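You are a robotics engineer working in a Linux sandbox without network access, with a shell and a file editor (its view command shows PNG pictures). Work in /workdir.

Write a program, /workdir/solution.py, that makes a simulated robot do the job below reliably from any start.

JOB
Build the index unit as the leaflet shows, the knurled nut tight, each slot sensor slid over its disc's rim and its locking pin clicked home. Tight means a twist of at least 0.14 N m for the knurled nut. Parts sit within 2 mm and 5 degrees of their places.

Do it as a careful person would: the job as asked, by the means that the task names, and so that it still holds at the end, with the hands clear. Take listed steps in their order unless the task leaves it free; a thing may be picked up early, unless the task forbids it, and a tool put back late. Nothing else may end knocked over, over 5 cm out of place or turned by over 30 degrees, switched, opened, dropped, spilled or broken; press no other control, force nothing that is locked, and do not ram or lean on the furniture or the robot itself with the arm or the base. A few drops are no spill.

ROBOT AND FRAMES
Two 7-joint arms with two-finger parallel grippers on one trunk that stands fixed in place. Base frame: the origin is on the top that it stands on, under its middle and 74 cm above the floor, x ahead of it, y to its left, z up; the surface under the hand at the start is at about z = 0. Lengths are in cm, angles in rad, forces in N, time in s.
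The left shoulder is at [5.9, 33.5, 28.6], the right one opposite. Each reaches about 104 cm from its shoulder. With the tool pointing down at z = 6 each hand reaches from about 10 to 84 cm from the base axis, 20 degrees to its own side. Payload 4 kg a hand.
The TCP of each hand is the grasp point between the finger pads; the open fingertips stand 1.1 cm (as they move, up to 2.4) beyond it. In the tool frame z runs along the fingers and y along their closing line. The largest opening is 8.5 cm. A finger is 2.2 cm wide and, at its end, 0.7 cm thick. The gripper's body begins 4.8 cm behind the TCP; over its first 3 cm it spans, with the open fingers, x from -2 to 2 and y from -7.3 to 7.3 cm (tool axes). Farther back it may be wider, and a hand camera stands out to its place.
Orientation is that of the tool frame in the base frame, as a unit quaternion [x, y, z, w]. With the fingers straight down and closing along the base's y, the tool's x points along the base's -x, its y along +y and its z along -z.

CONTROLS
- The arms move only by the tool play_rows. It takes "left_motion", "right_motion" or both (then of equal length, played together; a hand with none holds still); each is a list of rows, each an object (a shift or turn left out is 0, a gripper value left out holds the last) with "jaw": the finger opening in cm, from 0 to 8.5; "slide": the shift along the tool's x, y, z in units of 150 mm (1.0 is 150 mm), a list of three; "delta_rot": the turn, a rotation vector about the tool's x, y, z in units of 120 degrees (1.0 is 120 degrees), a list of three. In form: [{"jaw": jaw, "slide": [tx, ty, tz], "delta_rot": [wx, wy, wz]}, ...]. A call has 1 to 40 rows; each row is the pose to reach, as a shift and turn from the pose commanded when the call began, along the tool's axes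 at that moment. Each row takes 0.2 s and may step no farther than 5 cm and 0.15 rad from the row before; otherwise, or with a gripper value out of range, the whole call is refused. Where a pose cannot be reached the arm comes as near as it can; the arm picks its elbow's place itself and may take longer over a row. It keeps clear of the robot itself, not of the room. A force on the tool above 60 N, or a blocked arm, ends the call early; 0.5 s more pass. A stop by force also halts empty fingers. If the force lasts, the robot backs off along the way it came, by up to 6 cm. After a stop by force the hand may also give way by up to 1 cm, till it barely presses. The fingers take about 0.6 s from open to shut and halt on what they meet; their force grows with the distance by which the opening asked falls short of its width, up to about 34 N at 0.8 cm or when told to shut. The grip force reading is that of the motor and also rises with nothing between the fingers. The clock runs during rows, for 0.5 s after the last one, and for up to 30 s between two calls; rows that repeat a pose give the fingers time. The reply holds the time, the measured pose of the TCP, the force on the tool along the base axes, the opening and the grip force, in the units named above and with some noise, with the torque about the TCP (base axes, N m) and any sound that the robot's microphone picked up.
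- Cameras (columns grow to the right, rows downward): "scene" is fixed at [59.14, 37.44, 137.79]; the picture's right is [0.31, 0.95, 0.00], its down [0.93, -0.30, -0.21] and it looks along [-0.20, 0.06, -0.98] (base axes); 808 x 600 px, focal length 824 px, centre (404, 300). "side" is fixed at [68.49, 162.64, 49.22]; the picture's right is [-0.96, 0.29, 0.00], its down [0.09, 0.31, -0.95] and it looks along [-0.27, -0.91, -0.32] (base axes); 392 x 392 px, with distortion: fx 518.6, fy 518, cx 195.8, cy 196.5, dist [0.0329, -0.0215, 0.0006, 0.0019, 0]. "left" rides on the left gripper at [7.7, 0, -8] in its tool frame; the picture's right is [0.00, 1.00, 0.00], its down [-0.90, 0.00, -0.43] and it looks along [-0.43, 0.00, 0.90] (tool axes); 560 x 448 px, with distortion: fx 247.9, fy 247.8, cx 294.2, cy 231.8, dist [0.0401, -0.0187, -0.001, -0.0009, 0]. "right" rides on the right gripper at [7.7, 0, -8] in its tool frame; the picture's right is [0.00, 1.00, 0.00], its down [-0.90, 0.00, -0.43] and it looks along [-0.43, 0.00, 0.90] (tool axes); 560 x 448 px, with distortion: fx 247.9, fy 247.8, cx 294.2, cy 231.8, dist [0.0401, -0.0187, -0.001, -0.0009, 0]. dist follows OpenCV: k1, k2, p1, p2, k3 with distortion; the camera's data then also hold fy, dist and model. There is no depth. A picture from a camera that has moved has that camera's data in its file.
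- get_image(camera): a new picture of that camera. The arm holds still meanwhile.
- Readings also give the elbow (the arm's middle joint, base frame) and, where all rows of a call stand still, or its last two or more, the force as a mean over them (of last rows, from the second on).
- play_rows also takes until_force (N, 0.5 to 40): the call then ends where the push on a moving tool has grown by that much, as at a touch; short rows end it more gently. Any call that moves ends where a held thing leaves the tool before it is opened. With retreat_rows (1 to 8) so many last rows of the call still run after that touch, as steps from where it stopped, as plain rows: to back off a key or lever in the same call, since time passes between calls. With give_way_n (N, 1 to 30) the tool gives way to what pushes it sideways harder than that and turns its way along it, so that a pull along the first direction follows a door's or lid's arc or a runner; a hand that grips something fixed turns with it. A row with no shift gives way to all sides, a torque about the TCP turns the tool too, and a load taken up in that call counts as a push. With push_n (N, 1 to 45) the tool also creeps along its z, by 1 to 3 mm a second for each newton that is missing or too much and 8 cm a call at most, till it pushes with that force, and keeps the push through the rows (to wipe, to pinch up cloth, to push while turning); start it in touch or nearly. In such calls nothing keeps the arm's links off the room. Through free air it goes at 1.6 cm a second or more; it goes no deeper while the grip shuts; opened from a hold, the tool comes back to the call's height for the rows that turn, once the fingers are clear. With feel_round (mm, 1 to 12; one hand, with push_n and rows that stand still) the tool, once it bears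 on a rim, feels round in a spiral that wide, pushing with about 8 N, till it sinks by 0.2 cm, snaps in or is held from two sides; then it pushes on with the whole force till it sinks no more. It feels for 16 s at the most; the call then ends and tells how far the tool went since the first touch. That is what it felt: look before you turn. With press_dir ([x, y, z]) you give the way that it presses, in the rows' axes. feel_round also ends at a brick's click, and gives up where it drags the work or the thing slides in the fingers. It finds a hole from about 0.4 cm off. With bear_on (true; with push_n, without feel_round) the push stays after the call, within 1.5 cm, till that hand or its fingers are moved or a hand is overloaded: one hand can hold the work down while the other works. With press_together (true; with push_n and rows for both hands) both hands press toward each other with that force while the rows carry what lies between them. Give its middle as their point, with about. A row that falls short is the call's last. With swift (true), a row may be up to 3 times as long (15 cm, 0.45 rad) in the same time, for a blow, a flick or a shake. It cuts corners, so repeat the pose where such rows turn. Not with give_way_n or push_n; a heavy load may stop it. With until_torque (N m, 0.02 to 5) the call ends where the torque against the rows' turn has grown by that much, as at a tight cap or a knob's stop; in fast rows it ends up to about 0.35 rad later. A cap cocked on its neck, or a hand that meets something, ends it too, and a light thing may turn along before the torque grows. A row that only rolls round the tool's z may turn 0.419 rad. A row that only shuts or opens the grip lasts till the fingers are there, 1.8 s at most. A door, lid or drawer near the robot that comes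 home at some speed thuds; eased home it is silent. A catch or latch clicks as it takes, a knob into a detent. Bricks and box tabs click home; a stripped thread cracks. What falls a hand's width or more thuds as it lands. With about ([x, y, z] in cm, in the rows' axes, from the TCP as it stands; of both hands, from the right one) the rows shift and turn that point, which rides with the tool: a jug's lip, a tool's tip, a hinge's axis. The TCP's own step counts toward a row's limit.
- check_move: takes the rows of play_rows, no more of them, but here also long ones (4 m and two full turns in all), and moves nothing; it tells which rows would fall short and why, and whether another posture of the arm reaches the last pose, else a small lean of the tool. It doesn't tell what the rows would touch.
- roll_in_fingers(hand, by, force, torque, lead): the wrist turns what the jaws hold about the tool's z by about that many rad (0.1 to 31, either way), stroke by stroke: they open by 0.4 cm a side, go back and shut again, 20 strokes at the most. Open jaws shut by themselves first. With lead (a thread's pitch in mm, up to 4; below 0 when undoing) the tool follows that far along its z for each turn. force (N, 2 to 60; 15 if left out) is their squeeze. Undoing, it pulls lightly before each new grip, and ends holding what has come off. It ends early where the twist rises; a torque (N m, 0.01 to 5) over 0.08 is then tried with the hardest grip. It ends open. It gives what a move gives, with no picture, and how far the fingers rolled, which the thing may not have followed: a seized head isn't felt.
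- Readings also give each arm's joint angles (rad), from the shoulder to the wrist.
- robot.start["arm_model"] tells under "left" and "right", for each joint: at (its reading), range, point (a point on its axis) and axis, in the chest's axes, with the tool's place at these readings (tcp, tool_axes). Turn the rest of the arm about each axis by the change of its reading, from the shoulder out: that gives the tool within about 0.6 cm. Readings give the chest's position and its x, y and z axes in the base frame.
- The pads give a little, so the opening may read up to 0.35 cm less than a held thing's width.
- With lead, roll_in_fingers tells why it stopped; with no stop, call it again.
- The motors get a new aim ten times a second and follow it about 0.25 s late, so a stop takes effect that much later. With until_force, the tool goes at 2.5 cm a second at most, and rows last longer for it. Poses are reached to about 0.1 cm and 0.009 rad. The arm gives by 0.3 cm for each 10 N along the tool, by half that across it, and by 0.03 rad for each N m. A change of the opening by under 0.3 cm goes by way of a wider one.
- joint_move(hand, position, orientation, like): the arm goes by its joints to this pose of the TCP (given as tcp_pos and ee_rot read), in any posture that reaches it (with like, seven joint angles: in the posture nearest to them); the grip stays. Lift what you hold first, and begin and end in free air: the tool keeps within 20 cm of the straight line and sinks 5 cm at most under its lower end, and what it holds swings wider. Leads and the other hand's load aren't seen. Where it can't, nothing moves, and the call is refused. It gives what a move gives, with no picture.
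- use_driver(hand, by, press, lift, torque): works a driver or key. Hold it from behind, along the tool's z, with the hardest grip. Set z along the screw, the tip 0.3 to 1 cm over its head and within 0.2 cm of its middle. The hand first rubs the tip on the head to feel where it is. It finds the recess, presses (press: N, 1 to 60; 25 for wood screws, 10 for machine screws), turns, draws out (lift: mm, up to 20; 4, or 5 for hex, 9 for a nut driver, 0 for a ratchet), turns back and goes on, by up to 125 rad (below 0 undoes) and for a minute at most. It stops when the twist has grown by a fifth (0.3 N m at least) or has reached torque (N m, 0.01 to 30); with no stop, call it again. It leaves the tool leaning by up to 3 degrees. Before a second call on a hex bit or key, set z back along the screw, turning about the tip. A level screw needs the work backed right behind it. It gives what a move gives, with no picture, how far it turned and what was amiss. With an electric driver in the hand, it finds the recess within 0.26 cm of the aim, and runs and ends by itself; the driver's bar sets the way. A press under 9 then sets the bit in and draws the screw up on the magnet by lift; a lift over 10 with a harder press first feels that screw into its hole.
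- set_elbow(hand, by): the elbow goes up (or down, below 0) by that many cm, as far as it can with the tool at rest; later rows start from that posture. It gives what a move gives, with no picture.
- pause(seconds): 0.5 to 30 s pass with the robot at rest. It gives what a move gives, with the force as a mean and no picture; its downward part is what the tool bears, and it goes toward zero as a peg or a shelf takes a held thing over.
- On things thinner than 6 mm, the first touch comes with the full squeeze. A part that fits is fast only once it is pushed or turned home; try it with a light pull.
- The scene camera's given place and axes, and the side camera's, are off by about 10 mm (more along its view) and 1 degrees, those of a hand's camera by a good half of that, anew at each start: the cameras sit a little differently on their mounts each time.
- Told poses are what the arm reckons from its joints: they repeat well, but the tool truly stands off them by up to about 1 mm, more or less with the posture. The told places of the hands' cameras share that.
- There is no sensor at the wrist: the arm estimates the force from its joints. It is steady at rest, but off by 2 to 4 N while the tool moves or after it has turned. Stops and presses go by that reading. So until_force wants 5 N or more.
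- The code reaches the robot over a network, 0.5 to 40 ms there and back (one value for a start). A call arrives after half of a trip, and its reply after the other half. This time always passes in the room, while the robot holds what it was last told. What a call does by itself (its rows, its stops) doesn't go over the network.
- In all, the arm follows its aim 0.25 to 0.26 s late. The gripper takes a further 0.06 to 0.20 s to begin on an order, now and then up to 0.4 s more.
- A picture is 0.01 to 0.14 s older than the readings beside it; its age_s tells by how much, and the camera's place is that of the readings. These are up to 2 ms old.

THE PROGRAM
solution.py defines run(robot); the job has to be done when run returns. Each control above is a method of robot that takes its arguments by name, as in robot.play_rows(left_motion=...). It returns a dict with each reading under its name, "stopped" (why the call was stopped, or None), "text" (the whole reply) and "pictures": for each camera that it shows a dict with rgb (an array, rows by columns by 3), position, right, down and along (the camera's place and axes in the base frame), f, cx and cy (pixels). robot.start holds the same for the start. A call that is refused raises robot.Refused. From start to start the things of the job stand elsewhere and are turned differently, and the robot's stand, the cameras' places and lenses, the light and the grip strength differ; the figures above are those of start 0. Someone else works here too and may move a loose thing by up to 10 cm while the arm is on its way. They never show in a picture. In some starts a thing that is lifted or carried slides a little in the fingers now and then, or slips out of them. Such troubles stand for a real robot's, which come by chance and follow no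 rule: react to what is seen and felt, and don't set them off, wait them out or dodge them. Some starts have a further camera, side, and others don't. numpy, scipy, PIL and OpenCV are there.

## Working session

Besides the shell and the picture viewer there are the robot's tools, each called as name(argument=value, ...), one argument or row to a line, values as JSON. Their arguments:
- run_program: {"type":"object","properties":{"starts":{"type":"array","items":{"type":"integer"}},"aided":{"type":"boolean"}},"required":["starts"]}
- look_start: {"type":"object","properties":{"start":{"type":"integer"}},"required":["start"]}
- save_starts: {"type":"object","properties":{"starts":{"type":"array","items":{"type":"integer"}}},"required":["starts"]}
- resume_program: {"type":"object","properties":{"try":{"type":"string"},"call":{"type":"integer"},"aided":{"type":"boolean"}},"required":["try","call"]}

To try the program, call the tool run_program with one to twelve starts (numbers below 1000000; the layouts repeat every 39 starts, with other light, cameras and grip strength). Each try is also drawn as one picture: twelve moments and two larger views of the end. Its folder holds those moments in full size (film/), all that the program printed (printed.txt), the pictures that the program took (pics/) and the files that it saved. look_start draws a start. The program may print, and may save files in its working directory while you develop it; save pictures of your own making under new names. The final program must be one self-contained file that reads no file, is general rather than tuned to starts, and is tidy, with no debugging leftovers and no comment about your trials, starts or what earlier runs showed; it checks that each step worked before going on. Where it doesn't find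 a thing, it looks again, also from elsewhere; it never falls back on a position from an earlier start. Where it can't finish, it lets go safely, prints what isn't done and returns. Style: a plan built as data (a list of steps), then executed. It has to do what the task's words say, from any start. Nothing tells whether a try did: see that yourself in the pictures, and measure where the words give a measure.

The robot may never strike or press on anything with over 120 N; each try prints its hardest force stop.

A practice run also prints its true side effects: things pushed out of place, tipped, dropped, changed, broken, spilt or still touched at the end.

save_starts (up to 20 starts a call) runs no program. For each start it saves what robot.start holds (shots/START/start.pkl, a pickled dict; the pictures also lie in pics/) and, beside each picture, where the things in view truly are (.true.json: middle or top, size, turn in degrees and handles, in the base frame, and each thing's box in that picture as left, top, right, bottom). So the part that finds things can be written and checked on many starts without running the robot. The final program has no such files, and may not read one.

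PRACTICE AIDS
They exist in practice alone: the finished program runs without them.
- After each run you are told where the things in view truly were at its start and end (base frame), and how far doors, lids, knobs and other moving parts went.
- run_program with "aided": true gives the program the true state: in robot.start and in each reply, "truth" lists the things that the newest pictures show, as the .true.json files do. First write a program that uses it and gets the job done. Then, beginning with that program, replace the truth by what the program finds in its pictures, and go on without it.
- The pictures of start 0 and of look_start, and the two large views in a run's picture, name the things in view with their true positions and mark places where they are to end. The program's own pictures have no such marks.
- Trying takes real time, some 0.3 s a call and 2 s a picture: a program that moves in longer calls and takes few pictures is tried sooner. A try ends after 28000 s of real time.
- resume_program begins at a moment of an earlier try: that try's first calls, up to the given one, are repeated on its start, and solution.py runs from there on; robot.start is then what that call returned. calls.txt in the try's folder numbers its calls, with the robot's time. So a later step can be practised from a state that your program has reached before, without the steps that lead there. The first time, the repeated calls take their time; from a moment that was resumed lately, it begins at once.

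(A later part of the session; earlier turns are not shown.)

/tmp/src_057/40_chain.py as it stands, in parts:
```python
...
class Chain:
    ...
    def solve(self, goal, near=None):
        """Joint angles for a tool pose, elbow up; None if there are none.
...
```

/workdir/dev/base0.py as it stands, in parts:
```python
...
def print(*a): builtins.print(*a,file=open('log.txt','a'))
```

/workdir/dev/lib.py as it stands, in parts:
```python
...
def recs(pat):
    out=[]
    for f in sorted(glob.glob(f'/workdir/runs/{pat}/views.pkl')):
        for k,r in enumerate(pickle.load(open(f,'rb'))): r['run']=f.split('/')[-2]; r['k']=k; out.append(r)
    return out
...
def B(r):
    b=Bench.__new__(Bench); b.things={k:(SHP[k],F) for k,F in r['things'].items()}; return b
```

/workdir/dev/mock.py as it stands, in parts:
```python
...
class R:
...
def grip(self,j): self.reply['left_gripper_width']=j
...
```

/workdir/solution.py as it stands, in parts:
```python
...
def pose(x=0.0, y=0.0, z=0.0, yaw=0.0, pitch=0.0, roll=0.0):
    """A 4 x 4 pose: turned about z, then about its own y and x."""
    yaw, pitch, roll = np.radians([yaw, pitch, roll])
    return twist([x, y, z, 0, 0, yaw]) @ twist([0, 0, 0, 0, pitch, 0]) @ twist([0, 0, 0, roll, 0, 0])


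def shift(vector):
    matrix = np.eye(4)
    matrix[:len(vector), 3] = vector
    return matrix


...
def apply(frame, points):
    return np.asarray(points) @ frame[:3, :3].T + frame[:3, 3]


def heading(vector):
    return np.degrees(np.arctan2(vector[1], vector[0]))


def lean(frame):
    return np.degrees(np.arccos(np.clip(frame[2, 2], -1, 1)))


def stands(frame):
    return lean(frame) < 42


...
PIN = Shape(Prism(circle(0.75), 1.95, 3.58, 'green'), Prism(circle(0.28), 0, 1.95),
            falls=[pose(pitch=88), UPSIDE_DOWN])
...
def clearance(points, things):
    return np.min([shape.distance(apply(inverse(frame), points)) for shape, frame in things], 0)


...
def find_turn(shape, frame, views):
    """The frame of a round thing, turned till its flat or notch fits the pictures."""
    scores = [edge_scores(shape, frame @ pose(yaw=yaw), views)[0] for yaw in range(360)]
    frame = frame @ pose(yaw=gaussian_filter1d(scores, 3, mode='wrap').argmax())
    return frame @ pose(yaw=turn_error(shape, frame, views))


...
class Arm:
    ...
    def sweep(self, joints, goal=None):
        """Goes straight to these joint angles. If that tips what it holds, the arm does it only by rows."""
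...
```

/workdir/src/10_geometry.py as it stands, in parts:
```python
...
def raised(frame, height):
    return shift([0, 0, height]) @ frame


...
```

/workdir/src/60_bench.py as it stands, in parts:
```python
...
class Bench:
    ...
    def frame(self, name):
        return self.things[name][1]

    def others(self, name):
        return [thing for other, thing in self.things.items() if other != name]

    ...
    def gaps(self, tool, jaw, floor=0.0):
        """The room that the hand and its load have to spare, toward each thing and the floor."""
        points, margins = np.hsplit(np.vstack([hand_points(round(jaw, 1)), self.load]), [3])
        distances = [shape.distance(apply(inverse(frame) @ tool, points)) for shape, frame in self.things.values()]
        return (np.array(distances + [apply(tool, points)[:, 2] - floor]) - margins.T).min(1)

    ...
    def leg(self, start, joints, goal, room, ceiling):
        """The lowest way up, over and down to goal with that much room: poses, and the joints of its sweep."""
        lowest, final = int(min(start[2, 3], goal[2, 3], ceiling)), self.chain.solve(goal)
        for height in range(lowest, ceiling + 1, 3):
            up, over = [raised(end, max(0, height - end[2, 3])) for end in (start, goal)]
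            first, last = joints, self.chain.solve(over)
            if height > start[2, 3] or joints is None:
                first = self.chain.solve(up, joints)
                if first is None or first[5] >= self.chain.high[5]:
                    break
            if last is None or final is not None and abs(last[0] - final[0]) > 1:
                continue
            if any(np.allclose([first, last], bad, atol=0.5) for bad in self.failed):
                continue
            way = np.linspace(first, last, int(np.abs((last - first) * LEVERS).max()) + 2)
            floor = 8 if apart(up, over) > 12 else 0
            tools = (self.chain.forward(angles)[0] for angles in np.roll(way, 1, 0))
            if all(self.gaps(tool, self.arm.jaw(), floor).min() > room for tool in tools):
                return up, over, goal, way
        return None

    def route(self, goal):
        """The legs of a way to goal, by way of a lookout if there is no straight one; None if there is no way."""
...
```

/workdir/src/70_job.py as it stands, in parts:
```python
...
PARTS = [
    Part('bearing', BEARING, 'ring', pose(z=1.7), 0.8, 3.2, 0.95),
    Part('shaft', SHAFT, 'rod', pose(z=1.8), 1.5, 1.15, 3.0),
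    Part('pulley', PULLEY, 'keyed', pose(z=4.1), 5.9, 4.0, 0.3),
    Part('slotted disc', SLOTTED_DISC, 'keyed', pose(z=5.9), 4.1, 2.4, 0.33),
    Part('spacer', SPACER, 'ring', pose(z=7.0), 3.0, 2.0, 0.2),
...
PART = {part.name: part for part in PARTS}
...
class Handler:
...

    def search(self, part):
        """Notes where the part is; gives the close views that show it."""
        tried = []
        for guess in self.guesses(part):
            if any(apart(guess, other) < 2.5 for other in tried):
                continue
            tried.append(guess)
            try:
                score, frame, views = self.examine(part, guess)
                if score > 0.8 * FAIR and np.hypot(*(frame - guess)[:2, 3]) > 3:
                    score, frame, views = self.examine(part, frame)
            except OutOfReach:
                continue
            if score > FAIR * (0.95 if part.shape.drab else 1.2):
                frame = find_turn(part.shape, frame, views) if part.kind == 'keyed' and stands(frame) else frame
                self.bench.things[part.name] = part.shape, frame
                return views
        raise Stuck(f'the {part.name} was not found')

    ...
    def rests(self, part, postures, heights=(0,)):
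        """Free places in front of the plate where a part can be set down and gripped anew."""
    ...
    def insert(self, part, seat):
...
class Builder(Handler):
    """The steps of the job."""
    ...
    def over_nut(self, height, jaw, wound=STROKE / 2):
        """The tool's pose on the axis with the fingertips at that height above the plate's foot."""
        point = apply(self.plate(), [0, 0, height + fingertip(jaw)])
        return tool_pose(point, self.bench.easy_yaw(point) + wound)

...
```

```bash
cd /workdir && cat > /tmp/t9.py <<'E'
exec(open('/workdir/dev/lib.py').read())
r=recs('059_start187')[-1]; b=B(r); b.load=np.zeros((0,4)); names=list(b.things)+['floor']
for jaw in r['jaw'],6:
    g=b.gaps(r['tool'],jaw); print(jaw,r['tool'][:3,3],names[g.argmin()],g.min())
E
python3 /tmp/t9.py; grep -A6 "STEP inspect.*call 340" runs/059_start187/log.txt | cut -c1-200; grep -B6 "STEP inspect.*call 340" runs/059_start187/log.txt | cut -c1-200; echo; grep -A14 "y-221 t-55 ->" runs/059_start173/log.txt | cut -c1-230; echo;  grep -B1 "y-221 t-55 ->" runs/059_start173/log.txt | cut -c1-230; grep -B1 -A14 "y-78 t-55 ->" runs/059_start187/log.txt | cut -c1-230; grep -A12 "y90 t-65  (" runs/054_start187/log.txt | tail -1 | cut -c1-100; grep -B5 -A6 "STEP aim_notch 3.5" runs/054_start187/log.txt | cut -c1-160; cat src/40_chain.py | sed -n 30,77p
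```

```text
2.57 [54.73 53.76  8.89] tall sensor 0.2859802701882559
6 [54.73 53.76  8.89] tall sensor 1.3114940115340605
STEP inspect 17 short sensor tall sensor first pin second pin call 340 real 1076
   . 341 781.4 rows {'jaw': 6.0} [54.73 53.76  8.89] y83 t-63 err [0.01 0.01 0.01] F [-1.5, -1.7, -0.2] 0.16 w 6.04    
  TROUBLE there is no free way
STEP inspect 17 short sensor tall sensor first pin second pin call 341 real 1108
   . 342 812.1 rows {'jaw': 6.0} [54.73 53.76  8.89] y83 t-63 err [0.01 0.01 0.01] F [-1.2, -0.8, -0.8] 0.12 w 6.04    
  TROUBLE there is no free way
STEP inspect 17 short sensor tall sensor first pin second pin call 342 real 1166
  lower gap -0.14 (7s)
   . 337 777.1 rows  [54.79 53.75  4.52] y83 t-63 err [-0.  0.  0.] F [0.6, -1.0, 0.5] 0.06 w 1.49   TRUE [54.5, 51.7, 2.2] y-53.0 t0 z0.4 
   . 338 778.5 rows {'jaw': 2.5} [54.79 53.75  4.52] y83 t-63 err [-0.    0.01  0.  ] F [-0.3, -1.1, 0.0] 0.14 w 2.57   TRUE [54.5, 51.7, 2.2] y-53.0 t0 z0.4 
   . 339 780.1 rows  [54.79 53.75  8.87] y83 t-63 err [-0.06  0.01  0.02] F [-1.9, 0.0, 0.4] 0.07 w 2.57   TRUE [54.5, 51.7, 2.2] y-53.0 t0 z0.4 
   . view 92 call 340 move
  move True TRUE [54.5, 51.7, 2.2] y-53.0 t0 z0.4 (135s)
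STEP inspect 17 short sensor tall sensor first pin second pin call 340 real 1076

  plan_move [28.58 42.3   2.7 ] y-221 t-55 -> [23.97 20.64  5.3 ] y60 t23  (1s)
   . 237 634.4 rows {'jaw': 2.89} [27.32 47.88  7.97] y77 t0 err [ 0.01 -0.   -0.04] F [2.0, 0.8, -0.8] -0.14 w 2.89   TRUE [30.7, 40.6, 0.7] y54.0 t88 z-0.5 
   . 238 635.7 rows  [27.32 47.88 12.  ] y77 t0 err [-0.01 -0.   -0.04] F [1.5, 1.5, -3.8] -0.18 w 2.89   TRUE [30.7, 40.6, 0.7] y54.0 t88 z-0.5 
   . 239 638.0 swing  [23.82 42.36  7.77] y-254 t-27 err [ 0.05  0.02 -0.02] F [0.3, 4.3, -1.5] -0.22 w 2.89   TRUE [30.7, 40.6, 0.7] y54.0 t88 z-0.5 
   . 240 640.3 swing  [28.58 42.3  12.  ] y-221 t-55 err [ 0.02 -0.01 -0.01] F [0.1, 2.6, -2.3] -0.55 w 2.89   TRUE [30.7, 40.6, 0.7] y54.0 t88 z-0.5 
   . 241 641.4 rows  [28.58 42.3   6.79] y-221 t-55 err [ 0.   -0.   -0.02] F [0.9, 1.3, 0.7] -0.47 w 2.89   TRUE [30.7, 40.6, 0.7] y54.0 t88 z-0.5 
   . view 72 call 242 pick
   . 243 644.0 rows {'until_force': 10} [28.64 42.38  2.69] y-222 t-55 err [ 0.01  0.02 -0.06] F [-0.2, 3.3, -1.0] -0.32 w 2.89   TRUE [30.7, 40.6, 0.7] y54.0 t88 z-0.5 
   . 244 645.1 rows {'jaw': 0.0} [28.64 42.38  2.69] y-222 t-55 err [-0.    0.   -0.04] F [-0.4, 1.7, -1.5] -0.19 w 1.48   TRUE [30.8, 40.6, 0.7] y53.0 t88 z-0.4 
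   . 245 647.8 rows  [28.64 42.38 20.  ] y-222 t-55 err [-0.04 -0.05  0.  ] F [0.3, 2.6, -3.0] -0.29 w 1.48   TRUE [30.7, 40.5, 18.1] y53.0 t88 z16.9 
   . 246 652.6 swing  [20.69 29.45 13.97] y-268 t-11 err [-0.02 -0.01 -0.03] F [1.1, 0.8, -3.1] 0.22 w 1.48   TRUE [19.4, 28.7, 10.9] y47.0 t48 z9.0 
   . 247 657.3 swing  [23.97 20.68 20.  ] y60 t23 err [-0.01 -0.04  0.05] F [0.1, 0.7, -4.2] -0.03 w 1.48   TRUE [24.7, 21.8, 17.0] y11.0 t11 z15.0 
   . 248 659.0 rows  [23.97 20.68  8.6 ] y60 t23 err [-0.03  0.02 -0.01] F [0.4, 0.3, -2.1] 0.22 w 1.48   TRUE [24.7, 21.8, 5.5] y11.0 t11 z3.5 
   . view 73 call 249 check_hold
  held_pose 0.36 [0.01 0.   0.02] 0.1 was [24.64 21.86  3.69] y59.7 l0.1 TRUE [24.7, 21.8, 5.5] y11.0 t11 z3.5 (0s)

  search first pin [31.96 39.33  0.32] y138.7 l78.0 TRUE [30.7, 40.6, 0.7] y54.0 t88 z-0.5 (35s)
  plan_move [28.58 42.3   2.7 ] y-221 t-55 -> [23.97 20.64  5.3 ] y60 t23  (1s)
  search first pin [39.52 50.59  0.33] y-78.5 l78.0 TRUE [39.8, 48.8, 0.7] y-176.0 t88 z-0.3 (41s)
  plan_move [40.43 46.11  2.73] y-78 t-55 -> [45.2  41.87  5.38] y60 t23  (3s)
   . 230 526.3 rows {'jaw': 2.89} [31.87 52.74 10.42] y-244 t0 err [ 0.02 -0.03  0.01] F [-0.3, -0.4, -1.5] -0.32 w 2.94   TRUE [39.8, 48.8, 0.7] y-176.0 t88 z-0.3 
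   . 231 533.6 swing  [32.6  48.62  6.47] y-163 t13 err [ 0.05 -0.01  0.04] F [-0.5, -1.9, -1.4] -0.38 w 2.94   TRUE [39.8, 48.8, 0.7] y-176.0 t88 z-0.3 
   . 232 540.5 swing  [40.43 46.11  9.  ] y-78 t-55 err [-0.   -0.02  0.01] F [-3.8, 1.4, -1.5] -0.6 w 2.94   TRUE [39.8, 48.8, 0.7] y-176.0 t88 z-0.3 
   . 233 541.4 rows  [40.43 46.11  6.8 ] y-78 t-55 err [ 0.02 -0.02  0.  ] F [-4.6, 2.1, -2.4] -0.49 w 2.94   TRUE [39.8, 48.8, 0.7] y-176.0 t88 z-0.3 
   . view 68 call 234 pick
   . 235 543.9 rows {'until_force': 10} [40.45 46.11  2.74] y-78 t-55 err [-0.06  0.03 -0.02] F [-0.1, 0.2, 0.5] -0.08 w 2.94   TRUE [39.8, 48.8, 0.7] y-176.0 t88 z-0.3 
   . 236 545.4 rows {'jaw': 0.0} [40.45 46.11  2.74] y-78 t-55 err [-0.06  0.03 -0.02] F [-0.3, -0.7, -0.3] -0.15 w 1.43   TRUE [39.9, 48.9, 0.7] y-176.0 t88 z-0.3 
   . 237 547.0 rows  [40.45 46.11 11.  ] y-78 t-55 err [ 0.03 -0.04  0.05] F [-0.2, -1.7, -0.6] -0.28 w 1.43   TRUE [39.9, 48.8, 9.0] y-176.0 t88 z8.0 
  OUT a move was refused: it found no way there; nothing moved
   . 237 547.0 swing  [45.21 41.88 11.  ] y60 t23 err [-4.73  4.19  0.05] F [-0.2, -1.7, -0.6] -0.28 w 1.43   TRUE [39.9, 48.8, 9.0] y-176.0 t88 z8.0 
   . 238 551.5 rows  [40.73 44.54  9.34] y-152 t-9 err [-0.01 -0.04  0.04] F [3.6, -3.4, 0.7] 0.2 w 1.43   TRUE [40.3, 46.6, 6.7] y11.0 t55 z4.8 
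   . 239 556.0 rows  [42.66 42.81  9.35] y-237 t21 err [-0.03 -0.04  0.  ] F [2.4, -4.2, 0.5] 0.02 w 1.43   TRUE [42.7, 44.4, 6.3] y-45.0 t20 z4.2 
   . 240 559.9 rows  [45.21 41.88 11.  ] y60 t23 err [0.01 0.04 0.06] F [1.7, -1.2, -0.2] 0.11 w 1.43   TRUE [45.9, 43.1, 7.9] y-104.0 t10 z5.9 
   . 241 560.8 rows  [45.21 41.88  8.64] y60 t23 err [-0.03 -0.06 -0.01] F [-0.5, -3.8, -1.8] 0.05 w 1.43   TRUE [45.8, 43.0, 5.4] y-104.0 t11 z3.5 
   . 592 1185.2 rows {'until_force': 20} [54.53 53.96  3.52] y-270 t-65 err [-0.01  0.06  0.95] F [-
   . 596 1190.4 rows  [54.54 53.99  4.48] y90 t-65 err [ 0.   -0.01  0.  ] F [0.0, 0.8, 3.3] -0.02 w 1.49   TRUE [54.5, 51.7, 2.2] y-45.0 t1 z0.4 
   . 597 1191.3 rows {'jaw': 2.5} [54.54 53.99  4.48] y90 t-65 err [ 0.   -0.15 -0.12] F [0.2, -0.8, -0.4] -0.15 w 2.57   TRUE [54.5, 51.7, 2.2] y-45.0 t1 z0.4 
   . 598 1192.8 rows  [54.54 53.99  9.06] y90 t-65 err [ 0.   -0.15 -0.08] F [0.0, 0.2, -1.2] -0.1 w 2.57   TRUE [54.5, 51.7, 2.2] y-45.0 t1 z0.4 
   . view 116 call 599 move
  move True TRUE [54.5, 51.7, 2.2] y-45.0 t1 z0.4 (92s)
STEP aim_notch 3.5 0.6 call 599 real 1894
   . 600 1194.2 rows {'jaw': 6.0} [54.54 53.84  8.98] y-270 t-65 err [-0.01  0.    0.  ] F [-0.3, 0.6, -0.2] -0.15 w 6.04   TRUE [50.2, 47.4, 9.9] y-1.0 t0 z9.2
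   . 601 1195.8 rows  [54.54 53.84 17.  ] y-270 t-65 err [0.   0.06 0.04] F [-0.4, -1.7, -0.9] 0.02 w 6.04   TRUE [50.2, 47.4, 9.9] y-1.0 t0 z9.2 rel 133.0 inde
   . 602 1199.1 swing  [50.2  47.39 17.37] y54 t0 err [-0.02  0.04  0.02] F [-1.5, -0.8, -2.9] 0.05 w 6.04   TRUE [50.2, 47.4, 9.9] y-1.0 t0 z9.2 rel 133.0 inde
   . view 117 call 603 views_round
   . 604 1203.5 swing  [50.2  47.39 17.37] y-234 t0 err [-0.01  0.02  0.01] F [0.3, -2.5, -2.1] 0.02 w 6.04   TRUE [50.2, 47.4, 9.9] y-1.0 t0 z9.2 rel 133.0 ind
   . view 118 call 605 views_round
            axes.append(moved[:3, :3] @ axis)
            points.append(apply(moved, point))
            moved = moved @ twist(np.r_[point, axis * angle]) @ shift(-point)
        tool = moved @ self.tool
        return tool, np.hstack([np.cross(axes, tool[:3, 3] - points), axes]).T

    def wrist(self, tool):
        return tool[:3, 3] - self.hand * tool[:3, 2] - self.shoulder

    def elbow_bend(self, tool):
        span = np.sum(self.wrist(tool) ** 2) - self.upper ** 2 - self.fore ** 2
        return np.arccos(np.clip(span / (2 * self.upper * self.fore), -1, 1))

    def spans(self, tool):
        return 0.3 < self.elbow_bend(tool) < self.high[3]

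    def posture(self, goal):
        """Rough joint angles for a tool pose, elbow up and wrist unflipped."""
        wrist, bend = self.wrist(goal), self.elbow_bend(goal)
        reach = np.hypot(*wrist[:2])
        upper = np.arctan2(reach, wrist[2]) - np.arctan2(
            self.fore * np.sin(bend), self.upper + self.fore * np.cos(bend))
        fingers = np.pi - np.arctan2(goal[:2, 2] @ wrist[:2] / reach, -goal[2, 2])
        swing = np.radians(heading(wrist)) * self.axes[0, 2]
        joints = np.array([swing, upper, 0, bend, 0, fingers - upper - bend, 0])
        joints[6] = np.radians(heading((inverse(self.forward(joints)[0]) @ goal)[:, 0]))
        return joints

    def solve(self, goal, near=None):
        """Joint angles for a tool pose, elbow up; None if there are none.

        Going on from the angles near, it may use up most of the margins at the limits."""
        if near is None and not self.spans(goal):
            return None
        joints, slack = (self.posture(goal), 0) if near is None else (near, 0.7 * self.LIMIT_MARGINS)
        low, high, scale = self.low - slack, self.high + slack, np.array([1, 1, 1, 30, 30, 30])
        for _ in range(25):
            joints = np.clip(joints, low, high)
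            tool, jacobian = self.forward(joints)
            error = np.r_[goal[:3, 3] - tool[:3, 3], untwist(goal @ inverse(tool))[3:]] * scale
            if np.linalg.norm(error) < 0.05:
                return joints
            step, free = np.zeros(7), jacobian * scale[:, None]
            for _ in range(3):
                free = free * ~((step < 0) & (joints <= low) | (step > 0) & (joints >= high))
                step = free.T @ np.linalg.solve(free @ free.T + 4 * np.eye(6), error)
            joints = joints + step / max(1, np.abs(step).max() / 0.3)
        return None
```

```bash
cd /workdir && grep -B9 "search first pin \[31.96" runs/059_start173/log.txt | grep -E "sightings|examine" | cut -c1-150; grep -B9 "search first pin \[39.52" runs/059_start187/log.txt | grep -E "sightings|examine" | cut -c1-150; grep -A16 "y83 t-62  (1s)" runs/059_start187/log.txt | cut -c1-110; tail -4 runs/059_start187/log.txt | cut -c1-200; cat > /tmp/t10.py <<'E'
import sys; sys.path.insert(0,'/workdir/dev')
from mock import *
r=recs('059_start187')[-1]; b=Builder(R(31)); Bn=b.bench; Bn.things=B(r).things; T=r['tool']; c=Bn.chain
q=c.solve(T); print(q,c.low,c.high); b.arm.aim=T; b.arm.q=q; b.arm.grip(6)
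for h in 11,14,17,20,23: print(h,c.solve(raised(T,h-T[2,3]),q))
G=b.over_nut(17,6,-144); names=list(Bn.things)+['floor']; g=Bn.gaps(G,6); print('goal',c.solve(G),names[g.argmin()],g.min())
for lim in (1.2,35),(.5,35),(.1,50): l=Bn.leg(T,q,G,*lim); print(lim,l and l[0][2,3])
E
timeout 60 python3 /tmp/t10.py
```

```text
   . view 70 call 234 examine
   . view 71 call 236 examine
  sightings PIN 0.18 [30.34 40.85  3.58] y-179.9 l180.0 | 0.12 [29.41 41.09  0.02] y0.2 l0.0 (0s)
  sightings PIN 0.43 [32.2  39.43  0.7 ] y141.7 l88.0 | 0.18 [30.34 40.85  3.58] y-179.9 l180.0 (1s)
  sightings PIN 0.43 [32.2  39.43  0.7 ] y141.7 l88.0 | 0.35 [32.12 39.45  0.33] y155.4 l81.9 (3s)
  sightings PIN 0.43 [31.96 39.33  0.32] y138.7 l78.0 | 0.41 [31.91 39.42  0.24] y141.1 l68.0 (12s)
  sightings PIN 0.18 [30.02 42.    0.13] y-78.7 l30.0 | 0.00 [0. 0. 0.] y0.0 l0.0 (1s)
  examine first pin 0.43 [31.96 39.33  0.32] y138.7 l78.0 (35s)
   . view 66 call 227 examine
   . view 67 call 229 examine
  sightings PIN 0.07 [39.74 47.89  0.01] y-0.2 l0.0 | 0.07 [40.04 47.48  3.58] y-180.0 l180.0 (0s)
  sightings PIN 0.28 [38.95 50.6   0.68] y-75.1 l88.0 | 0.07 [39.74 47.89  0.01] y-0.2 l0.0 (1s)
  sightings PIN 0.38 [39.52 50.63  0.38] y-4.8 l82.5 | 0.28 [38.95 50.6   0.68] y-75.1 l88.0 (4s)
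  sightings PIN 0.41 [39.52 50.59  0.33] y-78.5 l78.0 | 0.39 [39.52 50.66  0.47] y-11.4 l83.9 (13s)
  sightings PIN 0.16 [39.83 49.94  0.29] y-50.9 l40.7 | 0.10 [40.01 49.26  0.13] y-60.7 l30.0 (1s)
  examine first pin 0.41 [39.52 50.59  0.33] y-78.5 l78.0 (41s)
  plan_move [41.49 48.44  2.8 ] y-209 t23 -> [54.78 53.82  4.65] y83 t-62  (1s)
   . 316 725.6 rows {'jaw': 2.9} [34.52 56.16  8.44] y86 t0 err [-0.01  0.02 -0.03] F [-2.6, 0.2, -1.5] 0.01 w
   . 317 731.4 swing  [41.49 48.44  6.38] y-209 t23 err [-0.04  0.01 -0.03] F [-1.8, -0.5, -1.5] -0.31 w 2.88 
   . view 89 call 318 pick
   . 319 733.6 rows {'until_force': 10} [41.53 48.43  2.89] y-208 t23 err [-0.05  0.02 -0.03] F [2.5, 0.3, 0.1
   . 320 734.7 rows {'jaw': 0.0} [41.53 48.43  2.89] y-208 t23 err [-0.06  0.01 -0.04] F [1.6, -0.1, -0.2] 0.3
   . 321 740.1 rows  [41.53 48.43 14.  ] y-208 t23 err [-0.05 -0.01  0.04] F [-0.2, -0.8, 1.1] -0.14 w 1.49   
   . 322 747.0 swing  [23.6  47.78 21.  ] y-50 t0 err [0.02 0.05 0.  ] F [-1.0, 3.2, 0.0] 0.28 w 1.49   TRUE [
   . 323 753.4 swing  [44.75 50.46 19.8 ] y-165 t14 err [ 0.04  0.02 -0.07] F [1.4, 0.8, 2.5] 0.08 w 1.49   TR
   . 324 760.1 swing  [54.75 53.79 13.  ] y83 t-62 err [ 0.04 -0.03  0.01] F [-1.4, 3.0, 1.6] 0.44 w 1.49   TR
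   . 325 761.2 rows  [54.75 53.79  7.89] y83 t-62 err [0.02 0.05 0.06] F [-0.3, 3.7, 2.4] 0.35 w 1.49   TRUE [
   . view 90 call 326 check_hold
  held_pose 0.30 [-0.09 -0.    0.03] -0.2 was [54.51 51.8   3.75] y-104.7 l0.4 TRUE [54.5, 51.9, 5.6] y-52.0 t
   . 327 762.4 rows  [54.75 53.79  6.78] y83 t-62 err [-0.   -0.01 -0.07] F [0.1, 4.0, 1.8] 0.23 w 1.49   TRUE
   . 328 764.6 rows {'until_force': 8} [54.75 53.79  4.08] y83 t-62 err [ 0.01 -0.05  2.1 ] F [-0.8, -1.3, -0.
  lower gap 1.50 (5s)
   . 329 765.5 rows  [54.76 53.74  7.18] y83 t-62 err [-0.02  0.07  0.09] F [-0.6, 0.0, -1.0] -0.11 w 1.49   T
  OUT the arm fell short of a pose
  SHORT [('left hand out of reach, approached as far as the arm can', 'row 6 (row 6: joint 6 at its end (1 is at the shoulder); short by 0.6 cm and 0.017 rad)')] [-0.93  1.41 -1.08  0.52  0.1   2.04  
   . 349 1028.2 rows  [54.73 53.76 33.  ] y83 t-63 err [  0.01   0.05 -13.49] F [-0.9, -2.8, 0.3] -0.09 w 6.04    
END 349 real 1536
[-0.829  1.455 -0.404  0.509 -0.363  1.992  2.296] [-2.954 -2.099 -2.954  0.075 -2.954 -1.992 -2.754] [2.954 2.099 2.954 2.491 2.954 1.992 2.754]
11 [-0.831  1.422 -0.411  0.52  -0.372  2.008  2.276]
14 [-0.841  1.38  -0.452  0.53  -0.36   2.027  2.234]
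17 None
20 None
23 None
goal [-0.317  0.481  0.     1.626 -0.     1.035  2.516] left base 2.4
(1.2, 35) None
(0.5, 35) None
(0.1, 50) None
```

```bash
cd /workdir && python3 - <<'E'
p='src/60_bench.py'; s=open(p).read()
a="                if first is None or first[5] >= self.chain.high[5]:\n"
assert a in s
s=s.replace(a,"                if first is None or first[5] >= self.chain.high[5] and room > 0.3:\n")
a='''        """The lowest way up, over and down to goal with that much room: poses, and the joints of its sweep."""'''
assert a in s
s=s.replace(a,'''        """The lowest way up, over and down to goal with that much room: poses, and the joints of its sweep.

        Only a tight way may bend the wrist close to its end."""''')
open(p,'w').write(s)
p='src/70_job.py'; s=open(p).read()
a='''                frame = find_turn(part.shape, frame, views) if part.kind == 'keyed' and stands(frame) else frame
                self.bench.things[part.name] = part.shape, frame
'''
assert a in s
s=s.replace(a,'''                self.bench.things[part.name] = part.shape, self.trued(part, frame, views)
''')
s=s.replace('''    def search(self, part):''','''    def trued(self, part, frame, views):
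        """The frame with a keyed part's turn, or with a pin flat on the table: its glints may suggest a lean."""
        if part.kind == 'keyed' and stands(frame):
            return find_turn(part.shape, frame, views)
        alone = clearance(apply(frame, part.shape.points), self.bench.others(part.name)).min() > 0.5
        if part.kind == 'pin' and abs(lean(frame) - 90) < 25 and alone:
            head, lying = PIN.painted[0].middle, pose(yaw=heading(frame[:, 2])) @ PIN.rests[1][0]
            return shift((apply(frame, head) - apply(lying, head))[:2]) @ lying
        return frame

    def search(self, part):''')
open(p,'w').write(s)
E
cat >> /tmp/t10.py <<'E'
t=time.time(); L=Bn.route(G); print('route',L and [(l[0][2,3],l[2][:3,3]) for l in L],time.time()-t)
del Bn.things['first pin']
F=b.trued(PART['first pin'],pose(39.52,50.59,.33,-78.5,78),[]); print(F[:3,3],lean(F),apply(F,PIN.middle))
for p in PARTS: assert p.kind=='keyed' or np.allclose(b.trued(p,pose(20,60),[]),pose(20,60))
A=[x for x in recs('054_start187') if x['part']=='pulley' and x['who'][-1]=='examine'][:2]; print(b.trued(PART['pulley'],A[0]['things']['pulley'],[V(x) for x in A])[:3,3])
E
timeout 120 python3 /tmp/t10.py | tail -6; dev/build.sh final; awk 'length>120' solution.py; python3 -m pyflakes solution.py 2>/dev/null
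```

```text
(1.2, 35) None
(0.5, 35) None
(0.1, 50) 11.0
route [(np.float64(11.0), array([50.201, 47.405, 18.872]))] 14.537519693374634
[39.508 50.648  0.678] 88.0 [39.865 48.895  0.74 ]
[65.1   51.159 -0.006]
1691 solution.py
```

```bash
cd /workdir && cp -r src /tmp/src_060 && cp solution.py /tmp/solution_060.py && tail -5 solution.py
```

```text
            with suppress(Trouble):
                builder.withdraw()
            print(f'Stopped, since {reason}. Not done:', '; '.join(title for title, *_ in PLAN[number:]))
            return
    print('The index unit is built.')
```

run_program(
  starts=[2000,2001,2002,2003,2004,2005,2006,2007],
)

```text
start 2000: the program ran to its end; ended at 1146 s after 565 calls; force stops 0; side effects: none; picture: runs/060_start2000/film.png
truly, at the start (base frame, cm): ball bearing middle [37.2, 50.4, 0.8], turned 150.0 degrees; index shaft middle [27.9, 36.8, 4.1], turned -126.0 degrees; timing pulley middle [19.8, 42.3, 0.9], turned -49.0 degrees; slotted disc middle [54.0, 40.8, 0.6], turned 97.0 degrees; spacer ring middle [35.0, 43.8, 0.5], turned 40.0 degrees; home disc middle [52.6, 53.6, 0.6], turned -1.0 degrees; short slot sensor middle [47.3, 30.0, 2.8], turned -167.0 degrees; tall slot sensor middle [14.5, 22.4, 3.9], turned 118.0 degrees; knurled nut middle [30.7, 61.8, 0.7], turned -56.0 degrees; locking pin middle [33.1, 15.2, 1.8], turned 114.0 degrees; locking pin middle [28.8, 46.9, 1.8], turned 123.0 degrees; index unit leaflet middle [56.1, 17.6, 13.3], turned -139.0 degrees; shaft board middle [32.2, 22.3, 1.1], turned -135.0 degrees
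truly, at the end (base frame, cm): ball bearing middle [43.1, 40.3, 2.5], turned 112.0 degrees; index shaft middle [43.1, 40.3, 5.9], turned -135.0 degrees; timing pulley middle [43.1, 40.3, 5.0], turned -135.0 degrees; slotted disc middle [43.1, 40.4, 6.5], turned -135.0 degrees; spacer ring middle [43.1, 40.3, 7.5], turned 3.0 degrees; home disc middle [43.1, 40.3, 8.6], turned -134.0 degrees; short slot sensor middle [39.8, 37.0, 4.0], turned -135.0 degrees; tall slot sensor middle [46.5, 43.7, 5.1], turned 45.0 degrees; knurled nut middle [43.1, 40.3, 9.9], turned -3.0 degrees; locking pin middle [38.8, 36.0, 2.2], turned -154.0 degrees; locking pin middle [47.4, 44.6, 2.2], turned 139.0 degrees; index unit leaflet middle [56.1, 17.6, 13.3], turned -139.0 degrees; shaft board middle [32.2, 22.3, 1.1], turned -135.0 degrees
The index unit is built.

start 2001: the program ran to its end; ended at 1222 s after 588 calls; force stops 0; side effects: none; picture: runs/060_start2001/film.png
truly, at the start (base frame, cm): ball bearing middle [34.9, 55.8, 0.8], turned 41.0 degrees; index shaft middle [43.6, 32.1, 4.1], turned -143.0 degrees; timing pulley middle [40.3, 64.1, 0.9], turned 164.0 degrees; slotted disc middle [50.8, 38.4, 0.6], turned 39.0 degrees; spacer ring middle [27.6, 44.2, 0.5], turned 37.0 degrees; home disc middle [54.4, 63.8, 0.6], turned -163.0 degrees; short slot sensor middle [35.5, 4.5, 2.8], turned -105.0 degrees; tall slot sensor middle [14.8, 40.3, 3.9], turned -36.0 degrees; knurled nut middle [44.3, 71.6, 0.7], turned 128.0 degrees; locking pin middle [13.6, 26.3, 1.8], turned 27.0 degrees; locking pin middle [27.1, 27.0, 1.8], turned 75.0 degrees; shaft board middle [32.2, 22.3, 1.1], turned -135.0 degrees; index unit leaflet middle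 [59.9, 24.1, 13.3], turned -128.0 degrees
truly, at the end (base frame, cm): ball bearing middle [43.2, 40.3, 2.5], turned -36.0 degrees; index shaft middle [43.2, 40.3, 5.9], turned -134.0 degrees; timing pulley middle [43.2, 40.3, 5.0], turned -134.0 degrees; slotted disc middle [43.2, 40.3, 6.5], turned -134.0 degrees; spacer ring middle [43.1, 40.3, 7.5], turned 0.0 degrees; home disc middle [43.1, 40.3, 8.6], turned -134.0 degrees; short slot sensor middle [39.8, 36.9, 4.0], turned -135.0 degrees; tall slot sensor middle [46.4, 43.7, 5.1], turned 45.0 degrees; knurled nut middle [43.2, 40.3, 9.9], turned -164.0 degrees; locking pin middle [47.4, 44.6, 2.2], turned 102.0 degrees; locking pin middle [38.8, 36.0, 2.2], turned -45.0 degrees; index unit leaflet middle [59.9, 24.1, 13.3], turned -128.0 degrees; shaft board middle [32.2, 22.3, 1.1], turned -135.0 degrees
The index unit is built.

start 2002: the program ran to its end; ended at 1216 s after 618 calls; force stops 0; side effects: none; picture: runs/060_start2002/film.png
truly, at the start (base frame, cm): ball bearing middle [22.6, 48.3, 0.8], turned -145.0 degrees; index shaft middle [27.9, 42.1, 4.1], turned -5.0 degrees; timing pulley middle [49.6, 47.8, 0.9], turned -56.0 degrees; slotted disc middle [55.0, 37.3, 0.6], turned -143.0 degrees; spacer ring middle [43.1, 27.9, 0.5], turned 9.0 degrees; home disc middle [36.9, 49.0, 0.6], turned -67.0 degrees; short slot sensor middle [12.1, 25.2, 2.8], turned -73.0 degrees; tall slot sensor middle [40.5, 22.1, 3.9], turned 65.0 degrees; knurled nut middle [46.6, 33.5, 0.7], turned -113.0 degrees; locking pin middle [21.6, 38.4, 1.8], turned -37.0 degrees; locking pin middle [15.6, 15.7, 1.8], turned -179.0 degrees; index unit leaflet middle [52.6, 13.8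, 13.3], turned -137.0 degrees; shaft board middle [25.1, 15.2, 1.1], turned -135.0 degrees
truly, at the end (base frame, cm): ball bearing middle [36.1, 33.2, 2.5], turned 124.0 degrees; index shaft middle [36.1, 33.3, 5.9], turned -136.0 degrees; timing pulley middle [36.0, 33.3, 5.0], turned -136.0 degrees; slotted disc middle [36.1, 33.3, 6.5], turned -136.0 degrees; spacer ring middle [36.0, 33.3, 7.5], turned 8.0 degrees; home disc middle [36.0, 33.3, 8.6], turned -136.0 degrees; short slot sensor middle [32.7, 29.9, 4.0], turned -135.0 degrees; tall slot sensor middle [39.4, 36.6, 5.1], turned 46.0 degrees; knurled nut middle [36.1, 33.3, 9.9], turned -39.0 degrees; locking pin middle [31.7, 28.9, 2.3], turned -4.0 degrees; locking pin middle [40.4, 37.6, 2.2], turned -75.0 degrees; index unit leaflet middle [52.6, 13.8, 13.3], turned -137.0 degrees; shaft board middle [25.1, 15.2, 1.1], turned -135.0 degrees
The index unit is built.

start 2003: the program ran to its end; ended at 1393 s after 677 calls; force stops 0; side effects: none; picture: runs/060_start2003/film.png
truly, at the start (base frame, cm): ball bearing middle [57.8, 53.2, 0.8], turned 16.0 degrees; index shaft middle [17.9, 42.7, 4.1], turned 80.0 degrees; timing pulley middle [34.0, 59.3, 0.9], turned -93.0 degrees; slotted disc middle [38.9, 67.1, 0.6], turned -12.0 degrees; spacer ring middle [68.5, 48.3, 0.5], turned -99.0 degrees; home disc middle [37.0, 46.8, 0.6], turned 23.0 degrees; short slot sensor middle [30.2, 52.3, 2.8], turned 78.0 degrees; tall slot sensor middle [25.0, 31.5, 3.9], turned 23.0 degrees; knurled nut middle [45.3, 56.8, 0.7], turned -83.0 degrees; locking pin middle [39.4, 55.0, 1.8], turned 78.0 degrees; locking pin middle [31.7, 31.2, 1.8], turned -126.0 degrees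; index unit leaflet middle [55.6, 22.3, 13.3], turned -134.0 degrees; shaft board middle [32.2, 22.3, 1.1], turned -135.0 degrees
truly, at the end (base frame, cm): ball bearing middle [43.1, 40.3, 2.5], turned 2.0 degrees; index shaft middle [43.1, 40.3, 5.9], turned -136.0 degrees; timing pulley middle [43.1, 40.3, 5.0], turned -137.0 degrees; slotted disc middle [43.1, 40.3, 6.5], turned -135.0 degrees; spacer ring middle [43.1, 40.3, 7.5], turned 79.0 degrees; home disc middle [43.1, 40.3, 8.6], turned -136.0 degrees; short slot sensor middle [39.8, 37.0, 4.0], turned -135.0 degrees; tall slot sensor middle [46.5, 43.7, 5.1], turned 44.0 degrees; knurled nut middle [43.1, 40.3, 9.9], turned -164.0 degrees; locking pin middle [38.8, 36.0, 2.2], turned 92.0 degrees; locking pin middle [47.5, 44.6, 2.2], turned -83.0 degrees; index unit leaflet middle [55.6, 22.3, 13.3], turned -134.0 degrees; shaft board middle [32.2, 22.3, 1.1], turned -135.0 degrees
An attempt to slide the short sensor in failed: the arm was stopped on its way: stopped in row 6 (left hand): the held thing left the tool; the commanded pose is now the measured one
The index unit is built.

start 2004: the program ran to its end; ended at 1227 s after 616 calls; force stops 0; side effects: none; picture: runs/060_start2004/film.png
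truly, at the start (base frame, cm): ball bearing middle [25.9, 55.2, 0.8], turned 54.0 degrees; index shaft middle [26.6, 41.9, 4.1], turned -85.0 degrees; timing pulley middle [35.7, 61.1, 0.9], turned 142.0 degrees; slotted disc middle [29.0, 35.6, 0.6], turned -129.0 degrees; spacer ring middle [41.6, 52.2, 0.5], turned 57.0 degrees; home disc middle [48.1, 55.9, 0.6], turned 138.0 degrees; short slot sensor middle [22.6, 29.9, 2.8], turned -63.0 degrees; tall slot sensor middle [16.5, 35.9, 3.9], turned 126.0 degrees; knurled nut middle [55.9, 61.6, 0.7], turned -150.0 degrees; locking pin middle [34.7, 48.9, 1.8], turned 131.0 degrees; locking pin middle [35.4, 6.7, 1.8], turned 8.0 degrees; shaft board middle [32.2, 22.3, 1.1], turned -135.0 degrees; index unit leaflet middle [60.6, 22.2, 13.3], turned -142.0 degrees
truly, at the end (base frame, cm): ball bearing middle [43.1, 40.3, 2.5], turned -8.0 degrees; index shaft middle [43.1, 40.3, 5.9], turned -135.0 degrees; timing pulley middle [43.1, 40.3, 5.0], turned -134.0 degrees; slotted disc middle [43.1, 40.3, 6.5], turned -134.0 degrees; spacer ring middle [43.1, 40.3, 7.5], turned -35.0 degrees; home disc middle [43.1, 40.4, 8.6], turned -134.0 degrees; short slot sensor middle [39.8, 37.0, 4.0], turned -135.0 degrees; tall slot sensor middle [46.5, 43.7, 5.1], turned 45.0 degrees; knurled nut middle [43.1, 40.3, 9.9], turned -107.0 degrees; locking pin middle [38.8, 36.0, 2.2], turned 146.0 degrees; locking pin middle [47.4, 44.6, 2.2], turned 146.0 degrees; index unit leaflet middle [60.6, 22.2, 13.3], turned -142.0 degrees; shaft board middle [32.2, 22.3, 1.1], turned -135.0 degrees
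The index unit is built.

start 2005: the program ran to its end; ended at 1139 s after 585 calls; force stops 0; side effects: none; picture: runs/060_start2005/film.png
truly, at the start (base frame, cm): ball bearing middle [51.5, 60.1, 0.8], turned 138.0 degrees; index shaft middle [28.4, 58.1, 4.1], turned -152.0 degrees; timing pulley middle [41.8, 56.0, 0.9], turned 93.0 degrees; slotted disc middle [64.6, 58.1, 0.6], turned -106.0 degrees; spacer ring middle [32.6, 41.8, 0.5], turned -152.0 degrees; home disc middle [39.0, 45.4, 0.6], turned 168.0 degrees; short slot sensor middle [19.7, 24.8, 2.8], turned 102.0 degrees; tall slot sensor middle [43.0, 33.5, 3.9], turned 48.0 degrees; knurled nut middle [56.7, 69.4, 0.7], turned 158.0 degrees; locking pin middle [25.3, 54.2, 1.8], turned -120.0 degrees; locking pin middle [26.9, 30.3, 1.8], turned 105.0 degrees; shaft board middle [35.7, 25.8, 1.1], turned -135.0 degrees; index unit leaflet middle [58.6, 26.4, 13.3], turned -139.0 degrees
truly, at the end (base frame, cm): ball bearing middle [46.7, 43.9, 2.5], turned 100.0 degrees; index shaft middle [46.7, 43.9, 5.9], turned -135.0 degrees; timing pulley middle [46.6, 43.9, 5.0], turned -135.0 degrees; slotted disc middle [46.6, 43.9, 6.5], turned -135.0 degrees; spacer ring middle [46.6, 43.9, 7.5], turned -90.0 degrees; home disc middle [46.6, 43.9, 8.6], turned -134.0 degrees; short slot sensor middle [43.3, 40.5, 4.0], turned -135.0 degrees; tall slot sensor middle [50.0, 47.2, 5.1], turned 44.0 degrees; knurled nut middle [46.7, 43.9, 9.9], turned -20.0 degrees; locking pin middle [42.4, 39.5, 2.2], turned -120.0 degrees; locking pin middle [51.0, 48.2, 2.2], turned 150.0 degrees; index unit leaflet middle [58.6, 26.4, 13.3], turned -139.0 degrees; shaft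 board middle [35.7, 25.8, 1.1], turned -135.0 degrees
The index unit is built.

start 2006: the program ran to its end; ended at 1306 s after 625 calls; force stops 0; side effects: none; picture: runs/060_start2006/film.png
truly, at the start (base frame, cm): ball bearing middle [27.2, 47.3, 0.8], turned -104.0 degrees; index shaft middle [2.6, 24.9, 4.1], turned -15.0 degrees; timing pulley middle [20.0, 32.8, 0.9], turned -4.0 degrees; slotted disc middle [32.4, 57.5, 0.6], turned 105.0 degrees; spacer ring middle [24.3, 37.5, 0.5], turned 105.0 degrees; home disc middle [46.0, 36.9, 0.6], turned -119.0 degrees; short slot sensor middle [3.4, 10.1, 2.8], turned 87.0 degrees; tall slot sensor middle [7.1, 18.6, 3.9], turned 139.0 degrees; knurled nut middle [37.4, 51.8, 0.7], turned 25.0 degrees; locking pin middle [26.3, 34.1, 1.8], turned -125.0 degrees; locking pin middle [24.8, 13.2, 1.8], turned -126.0 degrees; index unit leaflet middle [43.3, 6.0, 13.3], turned -141.0 degrees; shaft board middle [18.0, 8.1, 1.1], turned -135.0 degrees
truly, at the end (base frame, cm): ball bearing middle [29.0, 26.2, 2.5], turned -161.0 degrees; index shaft middle [29.0, 26.2, 5.9], turned -134.0 degrees; timing pulley middle [28.9, 26.2, 5.0], turned -131.0 degrees; slotted disc middle [29.0, 26.1, 6.5], turned -134.0 degrees; spacer ring middle [28.9, 26.1, 7.5], turned -102.0 degrees; home disc middle [29.0, 26.1, 8.6], turned -134.0 degrees; short slot sensor middle [25.6, 22.8, 4.0], turned -135.0 degrees; tall slot sensor middle [32.3, 29.5, 5.1], turned 45.0 degrees; knurled nut middle [29.0, 26.2, 9.9], turned -121.0 degrees; locking pin middle [24.6, 21.9, 2.3], turned -141.0 degrees; locking pin middle [33.3, 30.5, 2.2], turned 54.0 degrees; index unit leaflet middle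 [43.3, 6.0, 13.3], turned -141.0 degrees; shaft board middle [18.0, 8.1, 1.1], turned -135.0 degrees
The index unit is built.

start 2007: the program ran to its end; ended at 1305 s after 620 calls; force stops 0; side effects: none; picture: runs/060_start2007/film.png
truly, at the start (base frame, cm): ball bearing middle [46.8, 66.9, 0.8], turned 142.0 degrees; index shaft middle [21.6, 33.3, 4.1], turned -173.0 degrees; timing pulley middle [26.2, 44.6, 0.9], turned -26.0 degrees; slotted disc middle [36.6, 63.5, 0.6], turned -76.0 degrees; spacer ring middle [38.5, 53.7, 0.5], turned 180.0 degrees; home disc middle [54.1, 54.0, 0.6], turned 13.0 degrees; short slot sensor middle [19.4, 41.6, 2.8], turned 140.0 degrees; tall slot sensor middle [31.0, 52.3, 3.9], turned 172.0 degrees; knurled nut middle [45.1, 60.4, 0.7], turned 56.0 degrees; locking pin middle [35.5, 45.6, 1.8], turned 108.0 degrees; locking pin middle [47.4, 33.2, 1.8], turned -90.0 degrees; index unit leaflet middle [57.0, 23.6, 13.3], turned -131.0 degrees; shaft board middle [32.2, 22.3, 1.1], turned -135.0 degrees
truly, at the end (base frame, cm): ball bearing middle [43.1, 40.3, 2.5], turned 114.0 degrees; index shaft middle [43.2, 40.3, 5.9], turned -134.0 degrees; timing pulley middle [43.2, 40.3, 5.0], turned -134.0 degrees; slotted disc middle [43.2, 40.4, 6.5], turned -134.0 degrees; spacer ring middle [43.2, 40.4, 7.5], turned -171.0 degrees; home disc middle [43.2, 40.3, 8.6], turned -134.0 degrees; short slot sensor middle [39.8, 37.0, 4.0], turned -135.0 degrees; tall slot sensor middle [46.4, 43.7, 5.1], turned 45.0 degrees; knurled nut middle [43.2, 40.3, 9.9], turned 170.0 degrees; locking pin middle [38.8, 36.0, 2.2], turned 139.0 degrees; locking pin middle [47.4, 44.6, 2.2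], turned 60.0 degrees; index unit leaflet middle [57.0, 23.6, 13.3], turned -131.0 degrees; shaft board middle [32.2, 22.3, 1.1], turned -135.0 degrees
An attempt to put the slotted disc on the shaft failed: the slotted disc is no longer there
The index unit is built.
```

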